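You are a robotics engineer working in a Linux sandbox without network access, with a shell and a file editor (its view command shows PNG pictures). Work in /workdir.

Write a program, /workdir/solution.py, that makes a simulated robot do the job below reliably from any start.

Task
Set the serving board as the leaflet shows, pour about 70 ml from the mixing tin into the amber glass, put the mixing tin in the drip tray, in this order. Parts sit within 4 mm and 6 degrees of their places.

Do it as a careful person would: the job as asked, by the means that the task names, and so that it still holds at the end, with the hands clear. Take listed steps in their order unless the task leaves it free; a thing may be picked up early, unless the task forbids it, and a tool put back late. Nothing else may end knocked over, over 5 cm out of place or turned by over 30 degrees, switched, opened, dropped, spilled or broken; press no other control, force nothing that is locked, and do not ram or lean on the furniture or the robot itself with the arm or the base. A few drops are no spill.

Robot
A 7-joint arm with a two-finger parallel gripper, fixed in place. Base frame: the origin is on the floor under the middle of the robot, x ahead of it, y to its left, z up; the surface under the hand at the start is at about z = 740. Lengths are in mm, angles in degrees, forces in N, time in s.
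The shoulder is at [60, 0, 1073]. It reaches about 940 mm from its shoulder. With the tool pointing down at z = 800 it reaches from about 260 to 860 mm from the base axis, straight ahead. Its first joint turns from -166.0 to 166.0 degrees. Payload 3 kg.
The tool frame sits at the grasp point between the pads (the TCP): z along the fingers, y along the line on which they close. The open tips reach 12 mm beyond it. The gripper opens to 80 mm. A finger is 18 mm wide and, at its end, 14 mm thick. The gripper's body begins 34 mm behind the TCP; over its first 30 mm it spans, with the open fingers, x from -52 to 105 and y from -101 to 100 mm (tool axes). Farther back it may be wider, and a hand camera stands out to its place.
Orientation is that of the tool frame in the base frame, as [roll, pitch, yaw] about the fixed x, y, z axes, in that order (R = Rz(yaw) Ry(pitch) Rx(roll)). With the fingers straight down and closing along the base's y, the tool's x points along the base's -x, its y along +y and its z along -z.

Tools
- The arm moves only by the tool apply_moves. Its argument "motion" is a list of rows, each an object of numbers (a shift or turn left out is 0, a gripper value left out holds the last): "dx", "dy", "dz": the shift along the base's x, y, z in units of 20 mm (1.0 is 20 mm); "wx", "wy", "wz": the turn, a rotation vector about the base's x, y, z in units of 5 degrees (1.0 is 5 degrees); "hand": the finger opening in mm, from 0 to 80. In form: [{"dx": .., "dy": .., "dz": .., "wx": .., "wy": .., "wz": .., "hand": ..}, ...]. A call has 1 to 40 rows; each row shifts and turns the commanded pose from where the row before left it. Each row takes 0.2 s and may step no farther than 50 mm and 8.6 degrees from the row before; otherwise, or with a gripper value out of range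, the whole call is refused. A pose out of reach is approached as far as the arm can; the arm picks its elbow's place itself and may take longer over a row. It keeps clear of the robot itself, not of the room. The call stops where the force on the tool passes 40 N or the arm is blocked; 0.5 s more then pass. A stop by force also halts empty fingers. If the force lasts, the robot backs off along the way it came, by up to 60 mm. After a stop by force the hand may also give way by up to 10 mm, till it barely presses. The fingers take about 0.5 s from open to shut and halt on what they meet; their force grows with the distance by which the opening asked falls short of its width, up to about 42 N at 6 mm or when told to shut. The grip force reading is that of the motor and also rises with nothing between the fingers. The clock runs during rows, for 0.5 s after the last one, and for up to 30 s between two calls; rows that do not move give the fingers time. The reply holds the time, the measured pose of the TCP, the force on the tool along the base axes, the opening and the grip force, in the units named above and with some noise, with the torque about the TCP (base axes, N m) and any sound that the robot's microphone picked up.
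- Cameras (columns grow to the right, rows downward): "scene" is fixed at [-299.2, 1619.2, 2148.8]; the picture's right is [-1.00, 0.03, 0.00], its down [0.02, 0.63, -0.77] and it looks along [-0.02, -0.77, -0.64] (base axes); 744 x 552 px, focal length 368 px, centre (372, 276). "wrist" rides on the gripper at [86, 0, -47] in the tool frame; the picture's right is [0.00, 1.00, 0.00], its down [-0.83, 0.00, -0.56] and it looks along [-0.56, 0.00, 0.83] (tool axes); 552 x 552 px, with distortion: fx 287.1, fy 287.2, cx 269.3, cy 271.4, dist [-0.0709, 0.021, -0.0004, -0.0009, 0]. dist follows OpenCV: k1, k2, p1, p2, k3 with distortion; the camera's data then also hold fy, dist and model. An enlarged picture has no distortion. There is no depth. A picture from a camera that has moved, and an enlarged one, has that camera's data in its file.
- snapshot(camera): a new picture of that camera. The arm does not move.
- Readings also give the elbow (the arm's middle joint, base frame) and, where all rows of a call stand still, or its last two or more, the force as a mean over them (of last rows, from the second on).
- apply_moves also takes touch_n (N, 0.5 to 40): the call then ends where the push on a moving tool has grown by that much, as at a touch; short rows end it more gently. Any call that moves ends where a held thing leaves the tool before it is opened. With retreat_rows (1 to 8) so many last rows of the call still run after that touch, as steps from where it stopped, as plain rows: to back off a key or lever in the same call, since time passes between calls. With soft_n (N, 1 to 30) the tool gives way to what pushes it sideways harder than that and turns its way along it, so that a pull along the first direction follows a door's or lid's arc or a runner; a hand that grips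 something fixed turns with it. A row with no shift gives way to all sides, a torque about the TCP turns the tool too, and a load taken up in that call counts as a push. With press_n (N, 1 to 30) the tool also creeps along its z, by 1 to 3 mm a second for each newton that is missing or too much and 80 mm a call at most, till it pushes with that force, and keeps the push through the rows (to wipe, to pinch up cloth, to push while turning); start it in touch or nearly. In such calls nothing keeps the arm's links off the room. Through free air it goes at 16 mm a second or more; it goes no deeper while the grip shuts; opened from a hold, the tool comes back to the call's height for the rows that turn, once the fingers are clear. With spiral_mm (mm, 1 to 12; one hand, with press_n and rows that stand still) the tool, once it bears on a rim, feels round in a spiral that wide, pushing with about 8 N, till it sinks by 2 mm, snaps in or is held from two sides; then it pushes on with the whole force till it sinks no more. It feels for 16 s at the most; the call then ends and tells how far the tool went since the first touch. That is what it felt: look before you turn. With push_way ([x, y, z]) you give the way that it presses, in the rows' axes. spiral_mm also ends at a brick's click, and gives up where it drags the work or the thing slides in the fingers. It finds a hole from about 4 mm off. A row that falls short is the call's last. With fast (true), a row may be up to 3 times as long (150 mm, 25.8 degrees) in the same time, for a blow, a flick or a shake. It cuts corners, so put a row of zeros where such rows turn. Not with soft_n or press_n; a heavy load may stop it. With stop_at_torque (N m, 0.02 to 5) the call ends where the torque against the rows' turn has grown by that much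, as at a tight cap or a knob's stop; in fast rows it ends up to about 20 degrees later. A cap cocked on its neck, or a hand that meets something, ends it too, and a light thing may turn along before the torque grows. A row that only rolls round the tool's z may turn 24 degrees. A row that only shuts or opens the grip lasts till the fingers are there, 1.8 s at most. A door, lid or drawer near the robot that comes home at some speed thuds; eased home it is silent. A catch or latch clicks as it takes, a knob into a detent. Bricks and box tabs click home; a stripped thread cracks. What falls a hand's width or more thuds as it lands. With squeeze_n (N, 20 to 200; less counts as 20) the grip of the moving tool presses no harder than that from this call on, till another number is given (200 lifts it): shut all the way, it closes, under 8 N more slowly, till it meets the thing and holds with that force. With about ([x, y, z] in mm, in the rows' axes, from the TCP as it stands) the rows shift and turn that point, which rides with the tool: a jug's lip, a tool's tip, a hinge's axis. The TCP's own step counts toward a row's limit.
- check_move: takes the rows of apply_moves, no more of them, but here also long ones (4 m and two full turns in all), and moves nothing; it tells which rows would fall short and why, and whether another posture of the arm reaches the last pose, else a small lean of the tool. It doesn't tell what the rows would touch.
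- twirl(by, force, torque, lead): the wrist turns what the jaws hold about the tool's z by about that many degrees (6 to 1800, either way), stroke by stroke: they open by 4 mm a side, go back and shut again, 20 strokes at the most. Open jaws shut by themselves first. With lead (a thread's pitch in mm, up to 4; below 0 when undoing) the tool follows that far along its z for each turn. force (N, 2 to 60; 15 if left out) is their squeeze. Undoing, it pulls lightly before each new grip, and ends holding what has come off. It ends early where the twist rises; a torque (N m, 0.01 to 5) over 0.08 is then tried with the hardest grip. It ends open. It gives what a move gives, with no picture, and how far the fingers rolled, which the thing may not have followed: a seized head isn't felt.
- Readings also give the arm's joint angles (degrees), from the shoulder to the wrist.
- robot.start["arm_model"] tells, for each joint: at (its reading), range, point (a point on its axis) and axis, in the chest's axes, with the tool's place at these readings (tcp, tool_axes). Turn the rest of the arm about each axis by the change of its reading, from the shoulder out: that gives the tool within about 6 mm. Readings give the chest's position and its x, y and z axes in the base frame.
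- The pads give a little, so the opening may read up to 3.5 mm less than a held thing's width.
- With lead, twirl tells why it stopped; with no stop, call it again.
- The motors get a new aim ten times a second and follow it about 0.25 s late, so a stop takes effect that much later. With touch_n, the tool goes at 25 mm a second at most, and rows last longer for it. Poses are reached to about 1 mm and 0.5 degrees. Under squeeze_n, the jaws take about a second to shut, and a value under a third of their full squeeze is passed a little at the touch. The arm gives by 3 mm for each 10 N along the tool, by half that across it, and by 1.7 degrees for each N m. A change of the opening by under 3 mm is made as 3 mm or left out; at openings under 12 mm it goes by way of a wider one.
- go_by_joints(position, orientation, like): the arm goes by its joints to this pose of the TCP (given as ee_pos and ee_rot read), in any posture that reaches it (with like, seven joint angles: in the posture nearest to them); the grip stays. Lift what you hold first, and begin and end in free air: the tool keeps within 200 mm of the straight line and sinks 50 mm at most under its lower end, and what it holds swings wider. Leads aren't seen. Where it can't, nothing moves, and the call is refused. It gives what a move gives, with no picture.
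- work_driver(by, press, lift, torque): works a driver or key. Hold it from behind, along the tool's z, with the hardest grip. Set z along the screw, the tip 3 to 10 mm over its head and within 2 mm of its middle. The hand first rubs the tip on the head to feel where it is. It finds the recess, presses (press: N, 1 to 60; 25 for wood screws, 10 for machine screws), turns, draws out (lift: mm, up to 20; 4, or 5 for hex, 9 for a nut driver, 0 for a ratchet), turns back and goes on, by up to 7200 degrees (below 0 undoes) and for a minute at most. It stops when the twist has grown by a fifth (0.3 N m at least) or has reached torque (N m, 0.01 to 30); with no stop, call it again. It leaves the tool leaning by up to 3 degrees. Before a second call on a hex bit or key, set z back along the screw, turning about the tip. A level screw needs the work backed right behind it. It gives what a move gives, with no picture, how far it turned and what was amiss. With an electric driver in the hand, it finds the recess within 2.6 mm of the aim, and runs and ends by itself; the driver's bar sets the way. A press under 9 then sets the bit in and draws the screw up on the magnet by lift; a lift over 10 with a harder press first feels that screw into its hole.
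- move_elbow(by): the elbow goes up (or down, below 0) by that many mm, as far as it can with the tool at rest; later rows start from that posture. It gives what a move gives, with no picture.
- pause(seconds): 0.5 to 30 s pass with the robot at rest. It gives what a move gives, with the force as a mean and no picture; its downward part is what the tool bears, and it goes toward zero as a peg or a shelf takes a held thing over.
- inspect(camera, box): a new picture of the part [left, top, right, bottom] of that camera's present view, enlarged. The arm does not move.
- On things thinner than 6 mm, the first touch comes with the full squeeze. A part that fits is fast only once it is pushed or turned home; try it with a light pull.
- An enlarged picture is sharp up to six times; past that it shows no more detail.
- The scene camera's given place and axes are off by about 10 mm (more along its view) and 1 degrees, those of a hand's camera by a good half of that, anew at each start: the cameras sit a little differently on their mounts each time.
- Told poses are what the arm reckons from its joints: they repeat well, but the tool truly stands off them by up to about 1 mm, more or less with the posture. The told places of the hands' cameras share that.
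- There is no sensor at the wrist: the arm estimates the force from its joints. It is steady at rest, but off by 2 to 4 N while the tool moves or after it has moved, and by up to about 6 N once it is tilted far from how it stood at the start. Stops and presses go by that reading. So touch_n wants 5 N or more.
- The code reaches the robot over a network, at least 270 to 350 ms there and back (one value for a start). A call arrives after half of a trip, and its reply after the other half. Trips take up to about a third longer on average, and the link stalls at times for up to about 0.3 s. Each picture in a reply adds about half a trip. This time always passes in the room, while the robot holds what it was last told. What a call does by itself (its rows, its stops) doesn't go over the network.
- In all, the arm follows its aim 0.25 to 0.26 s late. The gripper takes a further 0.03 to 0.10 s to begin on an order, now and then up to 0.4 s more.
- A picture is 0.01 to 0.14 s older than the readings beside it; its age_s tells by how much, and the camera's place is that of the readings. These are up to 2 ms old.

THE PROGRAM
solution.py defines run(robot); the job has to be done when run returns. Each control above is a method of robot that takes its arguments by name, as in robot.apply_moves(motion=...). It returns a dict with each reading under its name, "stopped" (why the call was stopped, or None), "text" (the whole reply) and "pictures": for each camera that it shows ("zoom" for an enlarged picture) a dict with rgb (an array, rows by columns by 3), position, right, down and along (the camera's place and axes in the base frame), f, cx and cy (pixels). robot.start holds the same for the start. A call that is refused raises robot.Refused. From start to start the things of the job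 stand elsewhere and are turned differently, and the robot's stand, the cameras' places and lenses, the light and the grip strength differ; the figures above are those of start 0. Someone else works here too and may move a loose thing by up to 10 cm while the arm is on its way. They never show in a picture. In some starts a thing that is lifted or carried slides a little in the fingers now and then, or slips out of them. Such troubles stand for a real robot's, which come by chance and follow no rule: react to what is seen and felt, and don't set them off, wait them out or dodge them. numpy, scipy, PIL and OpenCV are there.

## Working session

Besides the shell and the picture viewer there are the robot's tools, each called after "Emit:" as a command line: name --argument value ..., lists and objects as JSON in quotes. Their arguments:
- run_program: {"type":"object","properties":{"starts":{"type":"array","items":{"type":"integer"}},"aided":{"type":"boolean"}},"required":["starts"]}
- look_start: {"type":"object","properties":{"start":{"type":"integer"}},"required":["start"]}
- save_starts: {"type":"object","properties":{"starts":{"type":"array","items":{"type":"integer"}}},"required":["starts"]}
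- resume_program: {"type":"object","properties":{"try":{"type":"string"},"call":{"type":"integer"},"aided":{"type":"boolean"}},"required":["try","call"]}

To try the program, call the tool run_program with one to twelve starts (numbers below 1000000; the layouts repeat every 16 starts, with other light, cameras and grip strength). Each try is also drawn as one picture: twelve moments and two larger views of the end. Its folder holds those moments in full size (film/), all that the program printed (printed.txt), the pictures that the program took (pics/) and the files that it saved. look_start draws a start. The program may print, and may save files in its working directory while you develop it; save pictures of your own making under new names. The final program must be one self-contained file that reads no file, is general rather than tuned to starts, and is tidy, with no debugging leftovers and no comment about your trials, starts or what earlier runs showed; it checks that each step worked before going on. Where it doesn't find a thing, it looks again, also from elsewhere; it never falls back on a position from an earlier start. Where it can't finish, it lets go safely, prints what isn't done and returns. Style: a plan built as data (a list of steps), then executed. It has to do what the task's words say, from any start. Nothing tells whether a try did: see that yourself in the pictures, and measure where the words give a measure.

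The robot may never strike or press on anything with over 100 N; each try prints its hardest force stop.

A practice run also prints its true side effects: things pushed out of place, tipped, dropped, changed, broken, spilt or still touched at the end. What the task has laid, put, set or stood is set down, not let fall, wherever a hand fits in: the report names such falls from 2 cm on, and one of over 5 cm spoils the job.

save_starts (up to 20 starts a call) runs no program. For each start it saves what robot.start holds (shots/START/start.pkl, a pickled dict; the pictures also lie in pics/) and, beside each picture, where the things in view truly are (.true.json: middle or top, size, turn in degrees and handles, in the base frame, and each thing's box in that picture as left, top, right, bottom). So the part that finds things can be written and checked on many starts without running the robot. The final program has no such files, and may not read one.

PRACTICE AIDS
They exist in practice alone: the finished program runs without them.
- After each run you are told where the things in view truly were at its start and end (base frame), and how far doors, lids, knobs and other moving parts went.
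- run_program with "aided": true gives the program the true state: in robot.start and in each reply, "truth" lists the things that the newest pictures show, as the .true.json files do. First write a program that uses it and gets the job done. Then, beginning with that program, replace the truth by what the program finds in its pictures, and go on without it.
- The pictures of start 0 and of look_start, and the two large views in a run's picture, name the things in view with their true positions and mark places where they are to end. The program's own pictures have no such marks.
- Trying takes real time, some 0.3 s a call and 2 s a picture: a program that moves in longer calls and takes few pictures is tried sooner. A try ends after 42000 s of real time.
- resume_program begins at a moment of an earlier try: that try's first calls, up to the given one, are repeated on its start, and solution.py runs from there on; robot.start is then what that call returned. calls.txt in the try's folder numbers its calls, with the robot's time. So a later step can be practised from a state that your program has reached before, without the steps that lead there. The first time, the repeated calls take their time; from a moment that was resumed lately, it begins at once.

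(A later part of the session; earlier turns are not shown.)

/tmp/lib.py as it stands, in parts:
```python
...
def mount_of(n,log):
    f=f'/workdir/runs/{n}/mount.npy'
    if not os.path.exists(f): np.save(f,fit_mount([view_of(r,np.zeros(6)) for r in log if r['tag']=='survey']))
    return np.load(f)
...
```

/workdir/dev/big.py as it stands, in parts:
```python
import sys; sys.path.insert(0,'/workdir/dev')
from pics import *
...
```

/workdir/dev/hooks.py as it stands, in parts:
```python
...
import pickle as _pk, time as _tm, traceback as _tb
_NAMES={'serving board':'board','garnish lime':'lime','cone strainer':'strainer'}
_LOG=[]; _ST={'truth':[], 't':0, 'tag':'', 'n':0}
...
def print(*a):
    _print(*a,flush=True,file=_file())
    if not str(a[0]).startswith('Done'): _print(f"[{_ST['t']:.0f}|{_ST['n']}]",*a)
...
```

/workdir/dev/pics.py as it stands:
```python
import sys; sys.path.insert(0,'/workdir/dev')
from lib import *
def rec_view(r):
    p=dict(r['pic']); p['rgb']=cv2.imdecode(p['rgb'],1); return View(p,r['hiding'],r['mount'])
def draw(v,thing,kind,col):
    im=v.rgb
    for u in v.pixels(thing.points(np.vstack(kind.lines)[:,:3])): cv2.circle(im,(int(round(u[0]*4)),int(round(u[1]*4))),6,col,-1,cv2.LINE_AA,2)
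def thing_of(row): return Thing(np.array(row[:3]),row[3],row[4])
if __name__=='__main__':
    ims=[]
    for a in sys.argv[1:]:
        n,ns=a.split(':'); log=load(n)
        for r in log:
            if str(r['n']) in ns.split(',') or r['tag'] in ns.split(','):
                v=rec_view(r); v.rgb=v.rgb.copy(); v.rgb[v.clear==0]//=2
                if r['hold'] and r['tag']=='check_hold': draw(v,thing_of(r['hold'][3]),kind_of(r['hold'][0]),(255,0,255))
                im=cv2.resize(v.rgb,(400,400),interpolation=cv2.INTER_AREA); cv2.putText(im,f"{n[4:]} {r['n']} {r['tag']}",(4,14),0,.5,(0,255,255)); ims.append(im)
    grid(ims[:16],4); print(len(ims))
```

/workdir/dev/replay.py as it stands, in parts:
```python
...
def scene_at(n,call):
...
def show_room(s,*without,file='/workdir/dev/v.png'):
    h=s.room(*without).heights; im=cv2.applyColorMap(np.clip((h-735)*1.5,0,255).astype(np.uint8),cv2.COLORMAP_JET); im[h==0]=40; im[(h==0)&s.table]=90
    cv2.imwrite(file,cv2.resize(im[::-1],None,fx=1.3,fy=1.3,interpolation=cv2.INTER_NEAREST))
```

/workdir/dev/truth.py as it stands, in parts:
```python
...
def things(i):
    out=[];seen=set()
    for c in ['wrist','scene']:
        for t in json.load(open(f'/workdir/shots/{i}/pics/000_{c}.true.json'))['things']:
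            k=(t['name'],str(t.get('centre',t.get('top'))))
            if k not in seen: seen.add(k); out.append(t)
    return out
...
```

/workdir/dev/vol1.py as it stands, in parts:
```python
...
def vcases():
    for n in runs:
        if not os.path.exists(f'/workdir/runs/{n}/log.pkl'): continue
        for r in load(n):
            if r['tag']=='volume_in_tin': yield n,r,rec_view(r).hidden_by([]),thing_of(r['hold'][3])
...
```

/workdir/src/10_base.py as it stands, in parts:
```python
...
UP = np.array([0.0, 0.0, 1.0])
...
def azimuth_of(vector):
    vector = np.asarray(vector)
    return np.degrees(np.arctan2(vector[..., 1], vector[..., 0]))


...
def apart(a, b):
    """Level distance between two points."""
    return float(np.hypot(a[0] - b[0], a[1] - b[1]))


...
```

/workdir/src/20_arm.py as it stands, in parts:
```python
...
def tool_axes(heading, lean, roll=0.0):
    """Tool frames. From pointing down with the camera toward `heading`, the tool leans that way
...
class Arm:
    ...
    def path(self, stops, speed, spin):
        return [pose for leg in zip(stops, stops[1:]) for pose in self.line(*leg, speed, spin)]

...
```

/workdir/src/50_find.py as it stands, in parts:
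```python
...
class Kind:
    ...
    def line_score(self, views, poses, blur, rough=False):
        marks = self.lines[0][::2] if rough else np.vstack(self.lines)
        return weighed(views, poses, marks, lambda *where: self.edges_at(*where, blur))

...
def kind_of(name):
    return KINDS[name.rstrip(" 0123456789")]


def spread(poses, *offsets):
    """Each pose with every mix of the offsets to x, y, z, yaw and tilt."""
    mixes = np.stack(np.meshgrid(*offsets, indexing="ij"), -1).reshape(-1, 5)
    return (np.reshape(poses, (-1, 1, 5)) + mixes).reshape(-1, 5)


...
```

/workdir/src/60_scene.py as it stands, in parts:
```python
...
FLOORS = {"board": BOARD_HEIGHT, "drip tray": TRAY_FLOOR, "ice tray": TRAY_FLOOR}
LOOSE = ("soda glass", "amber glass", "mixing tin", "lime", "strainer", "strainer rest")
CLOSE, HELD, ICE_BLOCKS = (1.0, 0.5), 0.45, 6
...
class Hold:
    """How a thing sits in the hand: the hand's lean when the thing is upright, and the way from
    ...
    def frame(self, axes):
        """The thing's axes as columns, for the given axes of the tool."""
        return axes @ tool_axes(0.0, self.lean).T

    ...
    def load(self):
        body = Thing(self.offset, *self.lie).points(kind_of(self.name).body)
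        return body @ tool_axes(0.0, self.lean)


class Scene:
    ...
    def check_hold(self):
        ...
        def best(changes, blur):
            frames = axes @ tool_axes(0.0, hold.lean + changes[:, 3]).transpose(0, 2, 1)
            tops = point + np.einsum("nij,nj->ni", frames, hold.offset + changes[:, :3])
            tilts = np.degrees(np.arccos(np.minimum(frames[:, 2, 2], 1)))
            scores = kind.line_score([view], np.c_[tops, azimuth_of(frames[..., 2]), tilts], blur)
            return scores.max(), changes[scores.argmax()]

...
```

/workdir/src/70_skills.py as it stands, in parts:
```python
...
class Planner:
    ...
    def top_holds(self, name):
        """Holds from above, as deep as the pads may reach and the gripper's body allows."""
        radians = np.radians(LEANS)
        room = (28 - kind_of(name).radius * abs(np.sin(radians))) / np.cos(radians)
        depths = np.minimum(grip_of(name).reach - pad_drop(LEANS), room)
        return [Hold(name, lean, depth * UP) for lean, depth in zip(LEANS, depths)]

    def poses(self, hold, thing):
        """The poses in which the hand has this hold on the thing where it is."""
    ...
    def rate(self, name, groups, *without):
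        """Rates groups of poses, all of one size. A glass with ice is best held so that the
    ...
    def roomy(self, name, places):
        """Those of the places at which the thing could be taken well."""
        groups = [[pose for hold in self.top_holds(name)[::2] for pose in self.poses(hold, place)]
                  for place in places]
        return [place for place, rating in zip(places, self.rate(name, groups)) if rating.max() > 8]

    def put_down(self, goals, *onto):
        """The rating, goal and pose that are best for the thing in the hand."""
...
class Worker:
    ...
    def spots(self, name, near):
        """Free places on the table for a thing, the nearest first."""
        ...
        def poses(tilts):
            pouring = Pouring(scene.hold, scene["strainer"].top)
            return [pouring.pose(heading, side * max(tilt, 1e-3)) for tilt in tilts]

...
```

```bash
cd /workdir; awk -F'[|\\]]' '{n=$2+0} (n>=195&&n<=296)||(n>=417&&n<=478)' runs/039_start5/trace.txt | cut -c1-210; echo; head -22 runs/039_start26/trace.txt | cut -c1-230
```

```text
   [373|195] block down 1.14 7.5,0.7/13 true -2,5/0 -5,1/-18 7,1/12
   [378|198] beyond 45 9.5
   [382|201] beyond 225 3.5
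   [382|201] take amber glass [ 0.   0.  12.3] lean 40 turn 74 lie (0.0, 0.0)
   [398|207] examine amber glass 1.08 [283. 637. 892.   0.   0.]  err [-1.  1.  0.] yaw -36 tilt 0
   [402|211] confirm amber glass 1.01 [282.9 637.  892.    0.    0. ]  err [-1.1  1.   0. ] yaw -36 tilt 0
   [411|218] hold True [ 0.   0.  12.3] 39.9 op 57.8 26.2 top [283.8 636.6 936.9]  err [-1.2  0.6 -0.1] yaw 18 tilt 0
   [416|219] rock 5 turn 90
   [440|224] hold True [ 0.   0.  12.3] 39.9 op 57.5 26.1 top [ 257.   566.6 1061.9]  err [-3.   1.6 -1.1] yaw 18 tilt 0
   [440|225] block held 7.8 true 9,-0/1 9,-0/-3 9,-0/3
   [440|225] jerk -40.5
   [444|228] block held 3.2 true 4,1/0 3,1/-3 4,1/3
   [444|228] jerk -35.4
   [449|231] block held 0.8 true 2,-0/-5 1,0/-8 2,1/-2
   [454|235] hold True [ 1.5  0.  10.3] 46.7 op 56.5 22.9 top [ 281.7  637.6 1050.3]  err [ 4.  -4.9 -2.1] yaw 27 tilt 1
   [462|239] stopped: in row 12: the force on the tool changed by as much  [1.1, -0.8, -1.6] [286.3, 634.0, 888.5]
   [462|240] hold True [ 1.5  0.  10.3] 46.7 op 56.5 22.6 top [285.2 635.  898.8]  err [ 4.2 -5.  -3.2] yaw 25 tilt 6
   [495|246] stopped: in row 17: the force on the tool changed by as much  [2.0, -0.7, -2.0] [339.9, 717.3, 868.6]
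   [495|246] release [338.8 718.3 878.9]  err [ 5.8 -4.7 -4.1] yaw 26 tilt 7 j [66. 53. -9.]
   [523|266] survey mount [-4.5  0.5 -7.5  0.3  0.3  0.1] {'board': 1.09, 'driay': 1.15, 'iceay': 1.1, 'sodss': 0.0, 'limme': 1.3, 'mixin': 1.1, 'ambss': 1.1, 'strer': 1.05, 'strst': 1.08, 'ice 0': 0.88, 'ice 1
   [523|266] take amber glass [ 0.   0.  15.6] lean 30 turn -70 lie (0.0, 0.0)
   [545|270] examine amber glass 1.04 [325.9 729.5 880.    0.    0. ]  err [-0.1  0.5  0. ] yaw -24 tilt 0
   [547|272] confirm amber glass 1.04 [326.1 729.5 880.    0.    0. ]  err [0.1 0.5 0. ] yaw -24 tilt 0
   [556|279] hold True [ 0.   0.  15.6] 29.8 op 58.0 25.9 top [325.6 730.1 924.9]  err [-0.4  0.1 -0.1] yaw -24 tilt 0
   [564|281] joints [ 94.  35. -22.  75. -14.  86. -62.] [ 79.  34.  -1.  74. -25.  89. -56.] [ 0.2 -0.6  0.2]
   [566|284] hold True [ 0.   0.  15.6] 29.8 op 58.0 25.8 top [ 284.3  635.1 1051.7]  err [ 0.3  0.1 -0.3] yaw -24 tilt 0
   [575|288] stopped: in row 14: the force on the tool changed by as much  [1.6, -2.0, -3.0] [283.4, 635.2, 876.5]
   [575|288] release [283.4 635.1 892.1]  err [-0.6  0.1  0.1] yaw -24 tilt 0 j [77. 44. -0.]
   [580|292] confirm board 0.98 [262.8 641.9 764.  -42.3   0. ]  err [-0.2  0.9  0. ] yaw -0 tilt 0
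   [580|293] confirm amber glass 1.16 [283.5 636.3 891.4 -42.1   0. ]  err [-0.5  0.3 -0.6] yaw -24 tilt 0
   [580|293] confirm amber glass 1.16 [283.5 636.3 892.  -42.1   0. ]  err [-0.5  0.3  0. ] yaw -24 tilt 0
   [585|296] block down 1.20 4.5,-2.7/-43 true -1,-2/-45 2,-1/43 5,-4/-43
   [811|417] block down 1.08 -6.8,-2.1/1 true -4,0/0 -7,-2/0
   [815|420] beyond 45 1.2
   [819|423] beyond 225 7.0
   [819|423] take ice block 0 [0. 0. 4.] lean 40 turn -74 lie (np.float64(28.0), np.float64(0.0))
   [839|429] examine ice block 0 1.44 [152.1 794.4 773.   39.4   0. ]  err [0.1 0.4 0.5] yaw 0 tilt 0
   [843|433] confirm ice block 0 1.49 [152.2 794.3 773.   39.    0. ]  err [0.2 0.3 0.5] yaw -0 tilt 0
   [866|444] stopped: in row 17: the force on the tool changed by as much  [3.0, -1.0, 0.4] [151.7, 795.4, 769.0]
   [866|444] release [151.7 795.4 773. ]  err [-2.3 -0.6 -0.5] yaw 28 tilt 0 j [91. 72. -1.]
   [870|446] take ice block 0 [0. 0. 4.] lean 40 turn -72 lie (np.float64(28.0), 0.0)
   [876|451] examine ice block 0 1.49 [153.6 796.1 773.   11.2   0. ]  err [-0.4  0.1  0.5] yaw 0 tilt 0
   [880|452] take ice block 0 [0.  0.  4.6] lean 10 turn 18 lie (0.0, 0.0)
   [888|455] joints [  66.   51.   34.   52.  -24.   72. -190.] [  81.   47.    3.   53.    1.   70. -198.] [-0.2  0.1  0. ]
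   [891|458] examine ice block 0 1.27 [153.1 796.4 773.   10.7   0. ]  err [-0.9  0.4  0.5] yaw -0 tilt 0
   [894|461] confirm ice block 0 1.14 [153.1 796.3 773.   10.7   0. ]  err [-0.9  0.3  0.5] yaw -0 tilt 0
   [911|467] joints [ 97.  39. -25.  67.   7.  81. -64.] [ 79.  38.   2.  66. -10.  82. -55.] [-0.1  0.4  0.5]
   [913|470] confirm soda glass 1.02 [209.3 702.6 892.  -42.1   0. ]  err [-0.7  0.6  0. ] yaw 13 tilt 0
   [925|478] block down 1.05 -5.3,-0.1/11 true -4,0/0 -6,-2/1 -6,0/10

   [11|5] joints [ 53. -24. -22. 117.  -8.  90.   8.] [ 25. -22.   0. 117.  -0.  90.  -0.] [ 0.1  0.2 -0.2]
   [25|10] joints [ 30.  14.  39.  95.   1.  72. 104.] [64. 11.  1. 95. 10. 73. 99.] [-0.2 -0.7  0.3]
   [46|23] survey mount [-2.3  3.2 -7.5  0.1  0.1  0. ] {'board': 1.23, 'driay': 1.01, 'iceay': 1.12, 'strer': 1.27, 'limme': 1.18, 'mixin': 1.14, 'strst': 1.15, 'ambss': 1.05, 'sodss': 0.98, 'ice 0': 0.75, 'ice 1': 0.69, 'ice 2':
   [46|23] take soda glass [ 0.   0.  12.3] lean 40 turn -56 lie (0.0, 0.0)
   [72|27] examine soda glass 1.26 [312.6 749.6 880.    0.    0. ]  err [ 0.6 -0.4  0. ] yaw 23 tilt 0
   [76|31] confirm soda glass 1.22 [312.7 749.4 880.    0.    0. ]  err [ 0.7 -0.6  0. ] yaw 23 tilt 0
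   [86|38] hold True [ 0.   0.  12.3] 40.0 op 56.6 32.0 top [313.5 749.6 925.4]  err [ 0.5 -0.4 -0.6] yaw 38 tilt 0
   [96|40] joints [ 77.  18. -22.  98.  -3. 104. -14.] [ 57.  17.   1.  98.  -7. 104. -10.] [ 0.7 -0.5  0.3]
   [98|43] hold True [ 0.   0.  12.3] 40.0 op 56.6 32.3 top [ 342.2  404.4 1051.6]  err [ 0.2  0.4 -0.4] yaw 38 tilt 0
Trouble with the soda glass in the end recess: the board is not where it should be.
   [116|49] stopped: in row 17: the force on the tool changed by as much  [-0.3, -0.4, -1.2] [330.2, 731.3, 867.8]
   [116|49] release [330.1 731.3 880.1]  err [-0.9  0.3  0.1] yaw 38 tilt 0 j [66. 50. 12.]
   [158|73] survey mount [-2.3  3.2 -7.5  0.1  0.1  0. ] {'board': 1.23, 'driay': 1.02, 'iceay': 1.16, 'strer': 1.26, 'mixin': 1.18, 'limme': 1.16, 'ambss': 1.11, 'strst': 1.14, 'ice 0': 1.0, 'ice 1': 0.96, 'ice 2': 0.94, 'ice 3':
   [158|73] take soda glass [ 0.   0.  17.6] lean 20 turn -40 lie (0.0, 0.0)
   [183|77] examine soda glass 1.28 [331.6 731.  880.    0.    0. ]  err [0.6 0.  0. ] yaw 23 tilt 0
   [187|81] confirm soda glass 1.22 [331.7 731.2 880.    0.    0. ]  err [0.7 0.2 0. ] yaw 23 tilt 0
   [197|88] hold True [ 0.   0.  17.6] 20.1 op 57.9 32.0 top [331.8 729.8 925.1]  err [0.8 0.8 0.1] yaw -37 tilt 0
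   [212|91] joints [ 83.  -2. -33. 122.  16.  72.  49.] [ 63.  -2. -14. 122.  17.  72.  48.] [-0.3  0.5 -0.2]
   [213|94] hold True [ 0.   0.  17.6] 20.1 op 57.9 31.9 top [ 342.   404.7 1051.6]  err [-1.  -0.3  0.6] yaw -37 tilt 0
   [213|95] confirm board 0.79 [397.3 462.9 764.   53.7   0. ]  err [ 0.3 -0.1  0. ] yaw -0 tilt 0
   [223|99] stopped: in row 14: the force on the tool changed by as much  [-0.3, -2.2, -1.6] [342.5, 404.5, 874.8]
   [223|99] release [342.5 404.6 892.4]  err [-0.5 -0.4  0.4] yaw -37 tilt 0 j [ 61.  15. -10.]
```

```bash
cd /workdir && cat > dev/held6.py <<'EOF'
import sys; sys.path.insert(0,'/workdir/dev')
from pics import *
def land(r,hold):
    v=rec_view(r); point=np.array(r['reading']['ee_pos']); axes=Rotation.from_euler('xyz',r['reading']['ee_rot'],degrees=True).as_matrix()
    kind=kind_of(hold.name); kind=replace(kind,lines=kind.lines+kind.lifted)
    def sc(changes,blur):
        frames = axes @ tool_axes(0.0, hold.lean + changes[:, 3]).transpose(0, 2, 1)
        tops = point + np.einsum("nij,nj->ni", frames, hold.offset + changes[:, :3])
        tilts = np.degrees(np.arccos(np.minimum(frames[:, 2, 2], 1)))
        return kind.line_score([v], np.c_[tops, azimuth_of(frames[..., 2]), tilts], blur)
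    out=[]
    for sw in range(-10,11,1):
        ch=spread(np.zeros(5),np.arange(-8,8.1,.5),0,np.arange(-8,4.1,.5),sw,0); s=sc(ch,.5); out.append((sw,s.max(),ch[s.argmax()][[0,2]]))
    return out
if __name__=='__main__':
    n=sys.argv[1]
    for r in load(n):
        if r['tag']=='check_hold' and str(r['n']) in sys.argv[2:]:
            print(r['n'],r['hold'][:3]); print(' '.join('%d:%.2f%s'%(a,b,c) for a,b,c in land(r,Hold(*r['hold'][:3]))))
EOF
python dev/held6.py 039_start5 218 224 235 240; cat dev/big.py | head -20; python dev/pics.py 039_start5:218,224,231,235,240 039_start26:43,44
```

```text
218 ('amber glass', np.float64(39.92204105949324), array([ 0. ,  0. , 12.3]))
-10:0.32[-1.  0.] -9:0.33[3.  3.5] -8:0.34[2.5 3. ] -7:0.35[2.  2.5] -6:0.38[1.5 2. ] -5:0.40[1.  1.5] -4:0.40[0.5 1. ] -3:0.45[0.5 1. ] -2:0.45[0. 0.] -1:0.51[-0.5  0. ] 0:0.58[-0.5 -0.5] 1:0.49[-0.5 -0.5] 2:0.42[-1. -1.] 3:0.46[-1. -1.] 4:0.47[-1. -1.] 5:0.45[-1. -1.] 6:0.43[-1.5 -1.5] 7:0.47[-1.5 -1.5] 8:0.48[-1.5 -1.5] 9:0.44[-1.5 -2. ] 10:0.45[-1.5 -3. ]
224 ('amber glass', np.float64(39.92204105949324), array([ 0. ,  0. , 12.3]))
-10:0.17[-8. -2.] -9:0.16[-3.5  0. ] -8:0.20[0.5 3. ] -7:0.24[0.  2.5] -6:0.26[-0.5  2. ] -5:0.24[-0.5  2. ] -4:0.27[-8.  -3.5] -3:0.38[-6.5 -3. ] -2:0.47[-6. -3.] -1:0.45[-5. -2.] 0:0.53[-2.   0.5] 1:0.51[-2.   0.5] 2:0.50[-2.5  0. ] 3:0.50[-3. -1.] 4:0.49[-3. -1.] 5:0.41[-3. -1.] 6:0.46[-3.5 -1. ] 7:0.48[-3.5 -1.5] 8:0.45[-3.5 -1.5] 9:0.38[-4. -2.] 10:0.39[-4. -2.]
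235 ('amber glass', np.float64(39.92204105949324), array([ 0. ,  0. , 12.3]))
-10:0.32[-1.5 -3.5] -9:0.28[-1.  -3.5] -8:0.27[3.  0.5] -7:0.27[4. 1.] -6:0.29[-2. -5.] -5:0.32[-2.5 -5.5] -4:0.35[-2.5 -6. ] -3:0.45[-3. -7.] -2:0.48[-3.5 -7.5] -1:0.48[ 2.5 -0.5] 0:0.55[ 2.5 -0.5] 1:0.58[ 2. -1.] 2:0.60[ 2. -1.] 3:0.56[ 2. -1.] 4:0.58[ 2. -1.] 5:0.58[ 1.5 -2. ] 6:0.62[ 1.5 -2. ] 7:0.63[ 1.5 -2. ] 8:0.57[ 1.5 -2. ] 9:0.52[ 1. -3.] 10:0.51[ 1. -3.]
240 ('amber glass', np.float64(46.67204105949324), array([ 1.5,  0. , 10.3]))
-10:0.37[-2.5 -2. ] -9:0.42[2.  2.5] -8:0.48[-2.5 -3. ] -7:0.51[1.5 2. ] -6:0.57[1.5 2. ] -5:0.58[1.5 2. ] -4:0.52[1.  1.5] -3:0.57[1.  1.5] -2:0.54[1.  1.5] -1:0.60[1.  1.5] 0:0.57[0.5 1. ] 1:0.59[0.5 0.5] 2:0.63[0.5 0.5] 3:0.61[0.5 1. ] 4:0.54[0.5 1. ] 5:0.52[0.5 1. ] 6:0.53[0.5 1. ] 7:0.55[0.5 1. ] 8:0.50[0.  0.5] 9:0.45[0.  0.5] 10:0.46[0.  0.5]
import sys; sys.path.insert(0,'/workdir/dev')
from pics import *
ims=[]
for a in sys.argv[1:]:
    n,ns=a.split(':'); log=load(n)
    for r in log:
        if str(r['n']) in ns.split(','):
            v=rec_view(r); im=cv2.resize(v.rgb,(552,552),interpolation=cv2.INTER_AREA); cv2.putText(im,f"{n[4:]} {r['n']} {r['tag']}",(4,14),0,.5,(0,255,255)); ims.append(im)
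grid(ims[:6],3); print(len(ims))
7
```

View /workdir/dev/v.png

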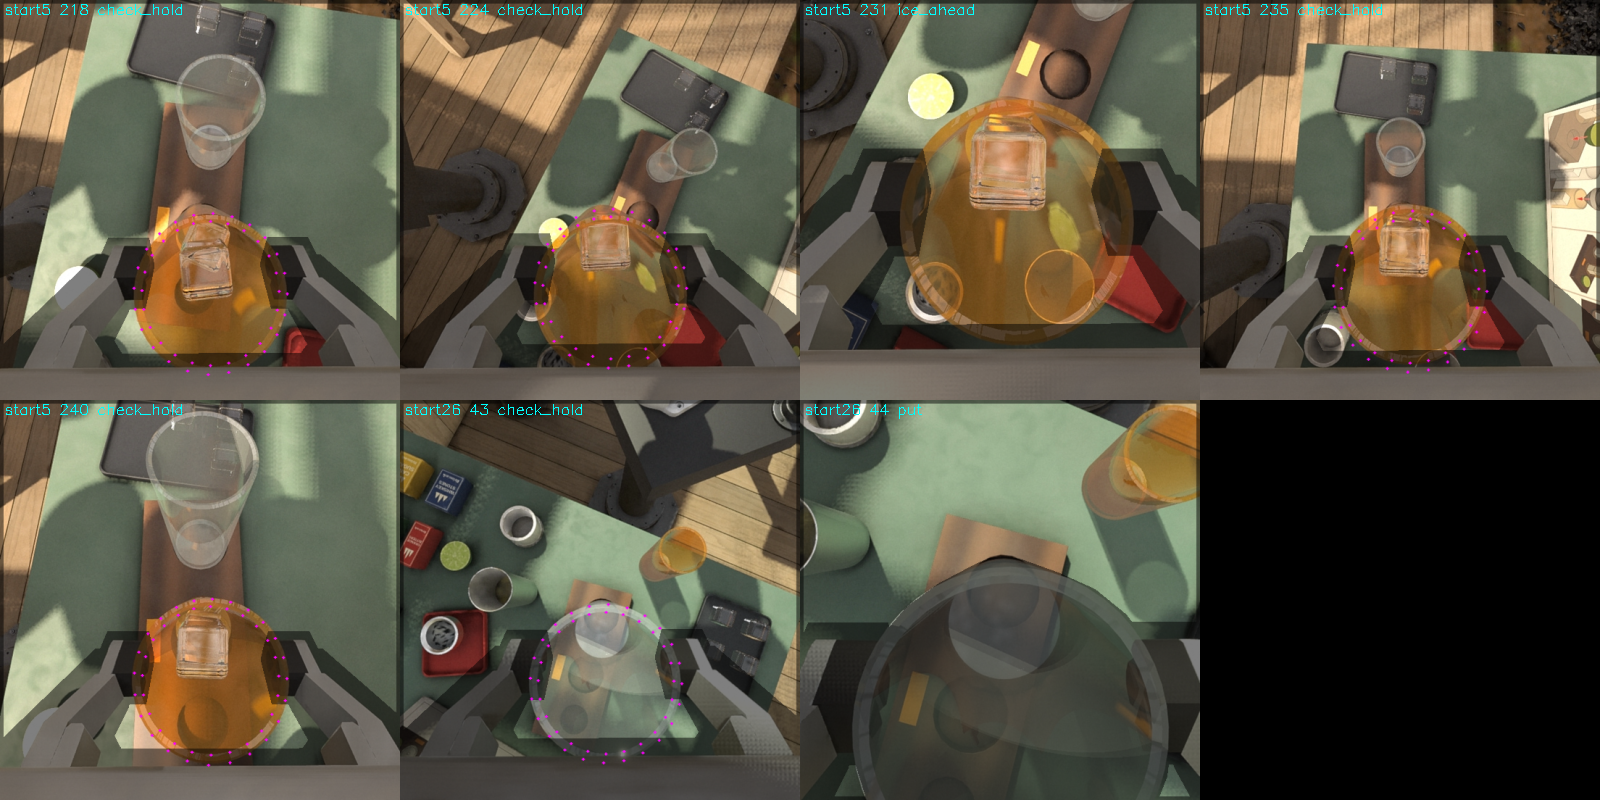

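```bash
cd /workdir && cat > dev/held7.py <<'EOF'
import sys; sys.path.insert(0,'/workdir/dev')
from pics import *
from multiprocessing import Pool
TN={'lime':'garnish lime','strainer':'cone strainer'}
XS,ZS,SW=np.arange(-7,7.1,.5),np.arange(-14,4.1,.5),np.arange(-10,10.1,1.)
def one(n):
    out=[]; nominal=None
    if not os.path.exists(f'/workdir/runs/{n}/log.pkl'): return out
    for r in load(n):
        if r['tag']!='check_hold' or not r['hold'][0].endswith('glass'): continue
        hold=Hold(*r['hold'][:3]); t=[t for t in r['truth'] if t['name']==hold.name]
        if not t: continue
        t=t[0]; v=rec_view(r); point=np.array(r['reading']['ee_pos']); axes=Rotation.from_euler('xyz',r['reading']['ee_rot'],degrees=True).as_matrix()
        kind=kind_of(hold.name); ch=spread(np.zeros(5),XS,0,ZS,SW,0)
        frames = axes @ tool_axes(0.0, hold.lean + ch[:, 3]).transpose(0, 2, 1)
        tops = point + np.einsum("nij,nj->ni", frames, hold.offset + ch[:, :3])
        tilts = np.degrees(np.arccos(np.minimum(frames[:, 2, 2], 1))); P=np.c_[tops, azimuth_of(frames[..., 2]), tilts]
        S=[replace(kind,lines=L).line_score([v],P,.5).reshape(len(XS),len(ZS),len(SW)).astype(np.float16) for L in (kind.lines,kind.lifted)]
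        F=hold.frame(axes); mid=(np.array(t['centre'])-point)@F-hold.offset+70*UP
        ice=sum(x['name']=='ice block' and apart(x['centre'],t['centre'])<25 and abs(x['centre'][2]-t['centre'][2])<60 for x in r['truth'])
        out.append(dict(n=n,k=r['n'],name=hold.name,lean=hold.lean,off=hold.offset,S=S,mid=mid,tilt=t['tilt'],ice=ice,op=r['reading']['opening']))
    return out
if __name__=='__main__':
    cv2.setNumThreads(1)
    runs=[n for n in sorted(os.listdir('/workdir/runs')) if n[:3] in ('030','039')]
    with Pool(2) as p: D=sum(p.map(one,runs),[])
    pickle.dump(D,open('/tmp/H.pkl','wb')); print(len(D))
EOF
time python dev/held7.py; cat > dev/held8.py <<'EOF'
import pickle,numpy as np
np.set_printoptions(precision=1,suppress=True)
D=pickle.load(open('/tmp/H.pkl','rb')); XS,ZS,SW=np.arange(-7,7.1,.5),np.arange(-14,4.1,.5),np.arange(-10,10.1,1.)
X,Z,W=np.meshgrid(XS,ZS,SW,indexing='ij')
def midof(d,x,z,w):
    a=np.radians(w); h=d['off'][2]+z-70; xx=d['off'][0]+x
    return np.array([xx*np.cos(a)-h*np.sin(a)*-1*-1,0,0])
M=np.array([d['mid'] for d in D]); print('true mid sd',M.std(0),'tilts',np.bincount([int(d['tilt']) for d in D]))
for d in D:
    if abs(d['mid'][0])>2.2 or abs(d['mid'][2])>2.2 or d['tilt']>1:
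        s=(2*d['S'][0].astype(float)+d['S'][1])/3; i=np.unravel_index(s.argmax(),s.shape); s0=s[:,:,10]; j=np.unravel_index(s0.argmax(),s0.shape)
        print(d['n'],d['k'],d['name'][0],d['ice'],'%.0f'%d['lean'],'mid',d['mid'],'tilt',d['tilt'],'| best',XS[i[0]],ZS[i[1]],SW[i[2]],'%.2f'%s.max(),'| flat',XS[j[0]],ZS[j[1]],'%.2f'%s0.max(),'| stay %.2f'%s[12:17,26:31,9:12].max())
EOF
python dev/held8.py
```

```text
454
true mid sd [1.  0.5 0.7] tilts [385  61   6   1   0   0   1]
030_start42 444 s 2 40 mid [ 2.9 -0.1 -1.4] tilt 0 | best 2.0 -1.5 0.0 0.73 | flat 2.0 -1.5 0.73 | stay 0.41
030_start42 450 s 2 40 mid [2.5 0.  0.7] tilt 0 | best 2.5 1.0 0.0 0.74 | flat 2.5 1.0 0.74 | stay 0.65
030_start42 456 s 2 40 mid [ 3.4 -0.3  1.1] tilt 0 | best 3.0 1.0 0.0 0.74 | flat 3.0 1.0 0.74 | stay 0.55
030_start42 480 s 2 40 mid [2.7 0.3 0.6] tilt 0 | best 1.5 -0.5 2.0 0.70 | flat 2.0 0.0 0.69 | stay 0.56
030_start42 565 s 2 10 mid [ 2.2  0.8 -1.2] tilt 1 | best 2.5 -1.0 1.0 0.67 | flat -0.5 -2.0 0.54 | stay 0.48
030_start43 387 s 3 40 mid [2.8 0.6 0.1] tilt 1 | best 0.5 -2.5 5.0 0.53 | flat 1.5 -1.0 0.51 | stay 0.49
030_start43 394 s 3 40 mid [4.  0.6 0. ] tilt 0 | best 3.5 -1.0 0.0 0.55 | flat 3.5 -1.0 0.55 | stay 0.34
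030_start44 208 a 3 40 mid [ 2.3  0.2 -0. ] tilt 1 | best 2.0 -0.5 2.0 0.63 | flat 2.5 -0.5 0.63 | stay 0.49
030_start44 214 a 3 40 mid [ 2.2  1.  -0.7] tilt 0 | best 2.0 -1.5 3.0 0.65 | flat 2.5 -1.0 0.61 | stay 0.44
030_start44 220 a 3 43 mid [3.1 1.2 1.2] tilt 2 | best -1.0 -0.5 9.0 0.59 | flat 0.0 0.5 0.59 | stay 0.59
030_start44 226 a 3 43 mid [3.6 0.4 1.1] tilt 3 | best -0.5 0.5 3.0 0.61 | flat 0.0 1.0 0.55 | stay 0.57
030_start44 232 a 3 43 mid [4.2 0.1 1.6] tilt 2 | best 1.5 1.5 0.0 0.58 | flat 1.5 1.5 0.58 | stay 0.57
030_start44 238 a 3 43 mid [4.3 0.2 1.8] tilt 2 | best 1.0 1.5 0.0 0.65 | flat 1.0 1.5 0.65 | stay 0.65
030_start44 244 a 3 43 mid [4.3 0.6 1.8] tilt 2 | best 0.5 0.0 8.0 0.58 | flat 1.5 1.0 0.55 | stay 0.53
030_start44 250 a 3 43 mid [3.8 0.3 1.6] tilt 2 | best 1.5 1.5 -2.0 0.63 | flat 1.0 1.0 0.63 | stay 0.63
030_start44 255 a 3 43 mid [4.2 0.6 1.6] tilt 2 | best 1.0 1.5 4.0 0.59 | flat 1.5 1.5 0.57 | stay 0.55
030_start46 488 s 1 40 mid [ 4.2 -0.5 -0.2] tilt 0 | best 3.0 -1.0 0.0 0.58 | flat 3.0 -1.0 0.58 | stay 0.34
030_start46 493 s 1 38 mid [ 2.  -0.1  4.9] tilt 1 | best 3.5 4.0 1.0 0.70 | flat 0.5 1.0 0.54 | stay 0.57
039_start26 533 s 3 40 mid [ 2.8 -0.6 -0.4] tilt 0 | best 3.5 -1.0 2.0 0.70 | flat 4.0 -0.5 0.62 | stay 0.38
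039_start5 224 a 3 40 mid [-3.   0.6  1.1] tilt 0 | best -2.0 0.5 0.0 0.54 | flat -2.0 0.5 0.54 | stay 0.36
039_start5 240 a 3 47 mid [ 6.4 -0.7  3.2] tilt 6 | best 0.5 0.5 2.0 0.65 | flat 0.5 1.0 0.59 | stay 0.62
real	1m1.093s
user	1m49.096s
sys	0m2.829s
```

```bash
cd /workdir && cat > /tmp/r1.py <<'EOF'
import sys; sys.path.insert(0,'/workdir/dev')
from replay import *
w=scene_at('039_start5',433); s=w.scene; P=w.planner
w.origin=s.things.pop('ice block 0'); s.hold=Hold('ice block 0',40.,4*UP,(28.,0.))
sp=w.spots('ice block 0',w.origin.top); print(len(sp)); ro=P.roomy('ice block 0',sp[:120]); print(len(ro),[ (p.top[:2].round(),p.yaw%360) for p in ro])
print(P.put_down(ro)[0] if ro else None, P.put_down(sp)[0])
print(P.rate('ice block 0',[[p for h in P.top_holds('ice block 0')[::2] for p in P.poses(h,x)] for x in sp]).max(1).round())
show_room(s)
EOF
python /tmp/r1.py
```

```text
78
1 [(array([386., 669.]), 140.0)]
-40.192187963651456 -24.909994253761308
[ -53.  -40. -138.  -56. -138. -137.  -31.  -40.  -46. -137. -138.  -23.  -47.  -16.  -51. -138. -137. -138. -137.  -53.  -51.  -11. -138.  -61.   -6. -137. -138.  -56.  -57.  -10. -137.   -9.  -11.  -22.  -62.  -14.
   -8.   -9.   -0.  -63.  -21.   -6.   -7.    6.  -63.  -19.    8.   -1.    0.  -28.   -3.    1.   -5.   -5.    3.    8.   -5.    6.  -17.  -38.  -41. -138. -137. -138. -137. -138. -138. -138. -138. -137. -138. -137.
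 -138. -137. -138. -138. -138. -138.]
```

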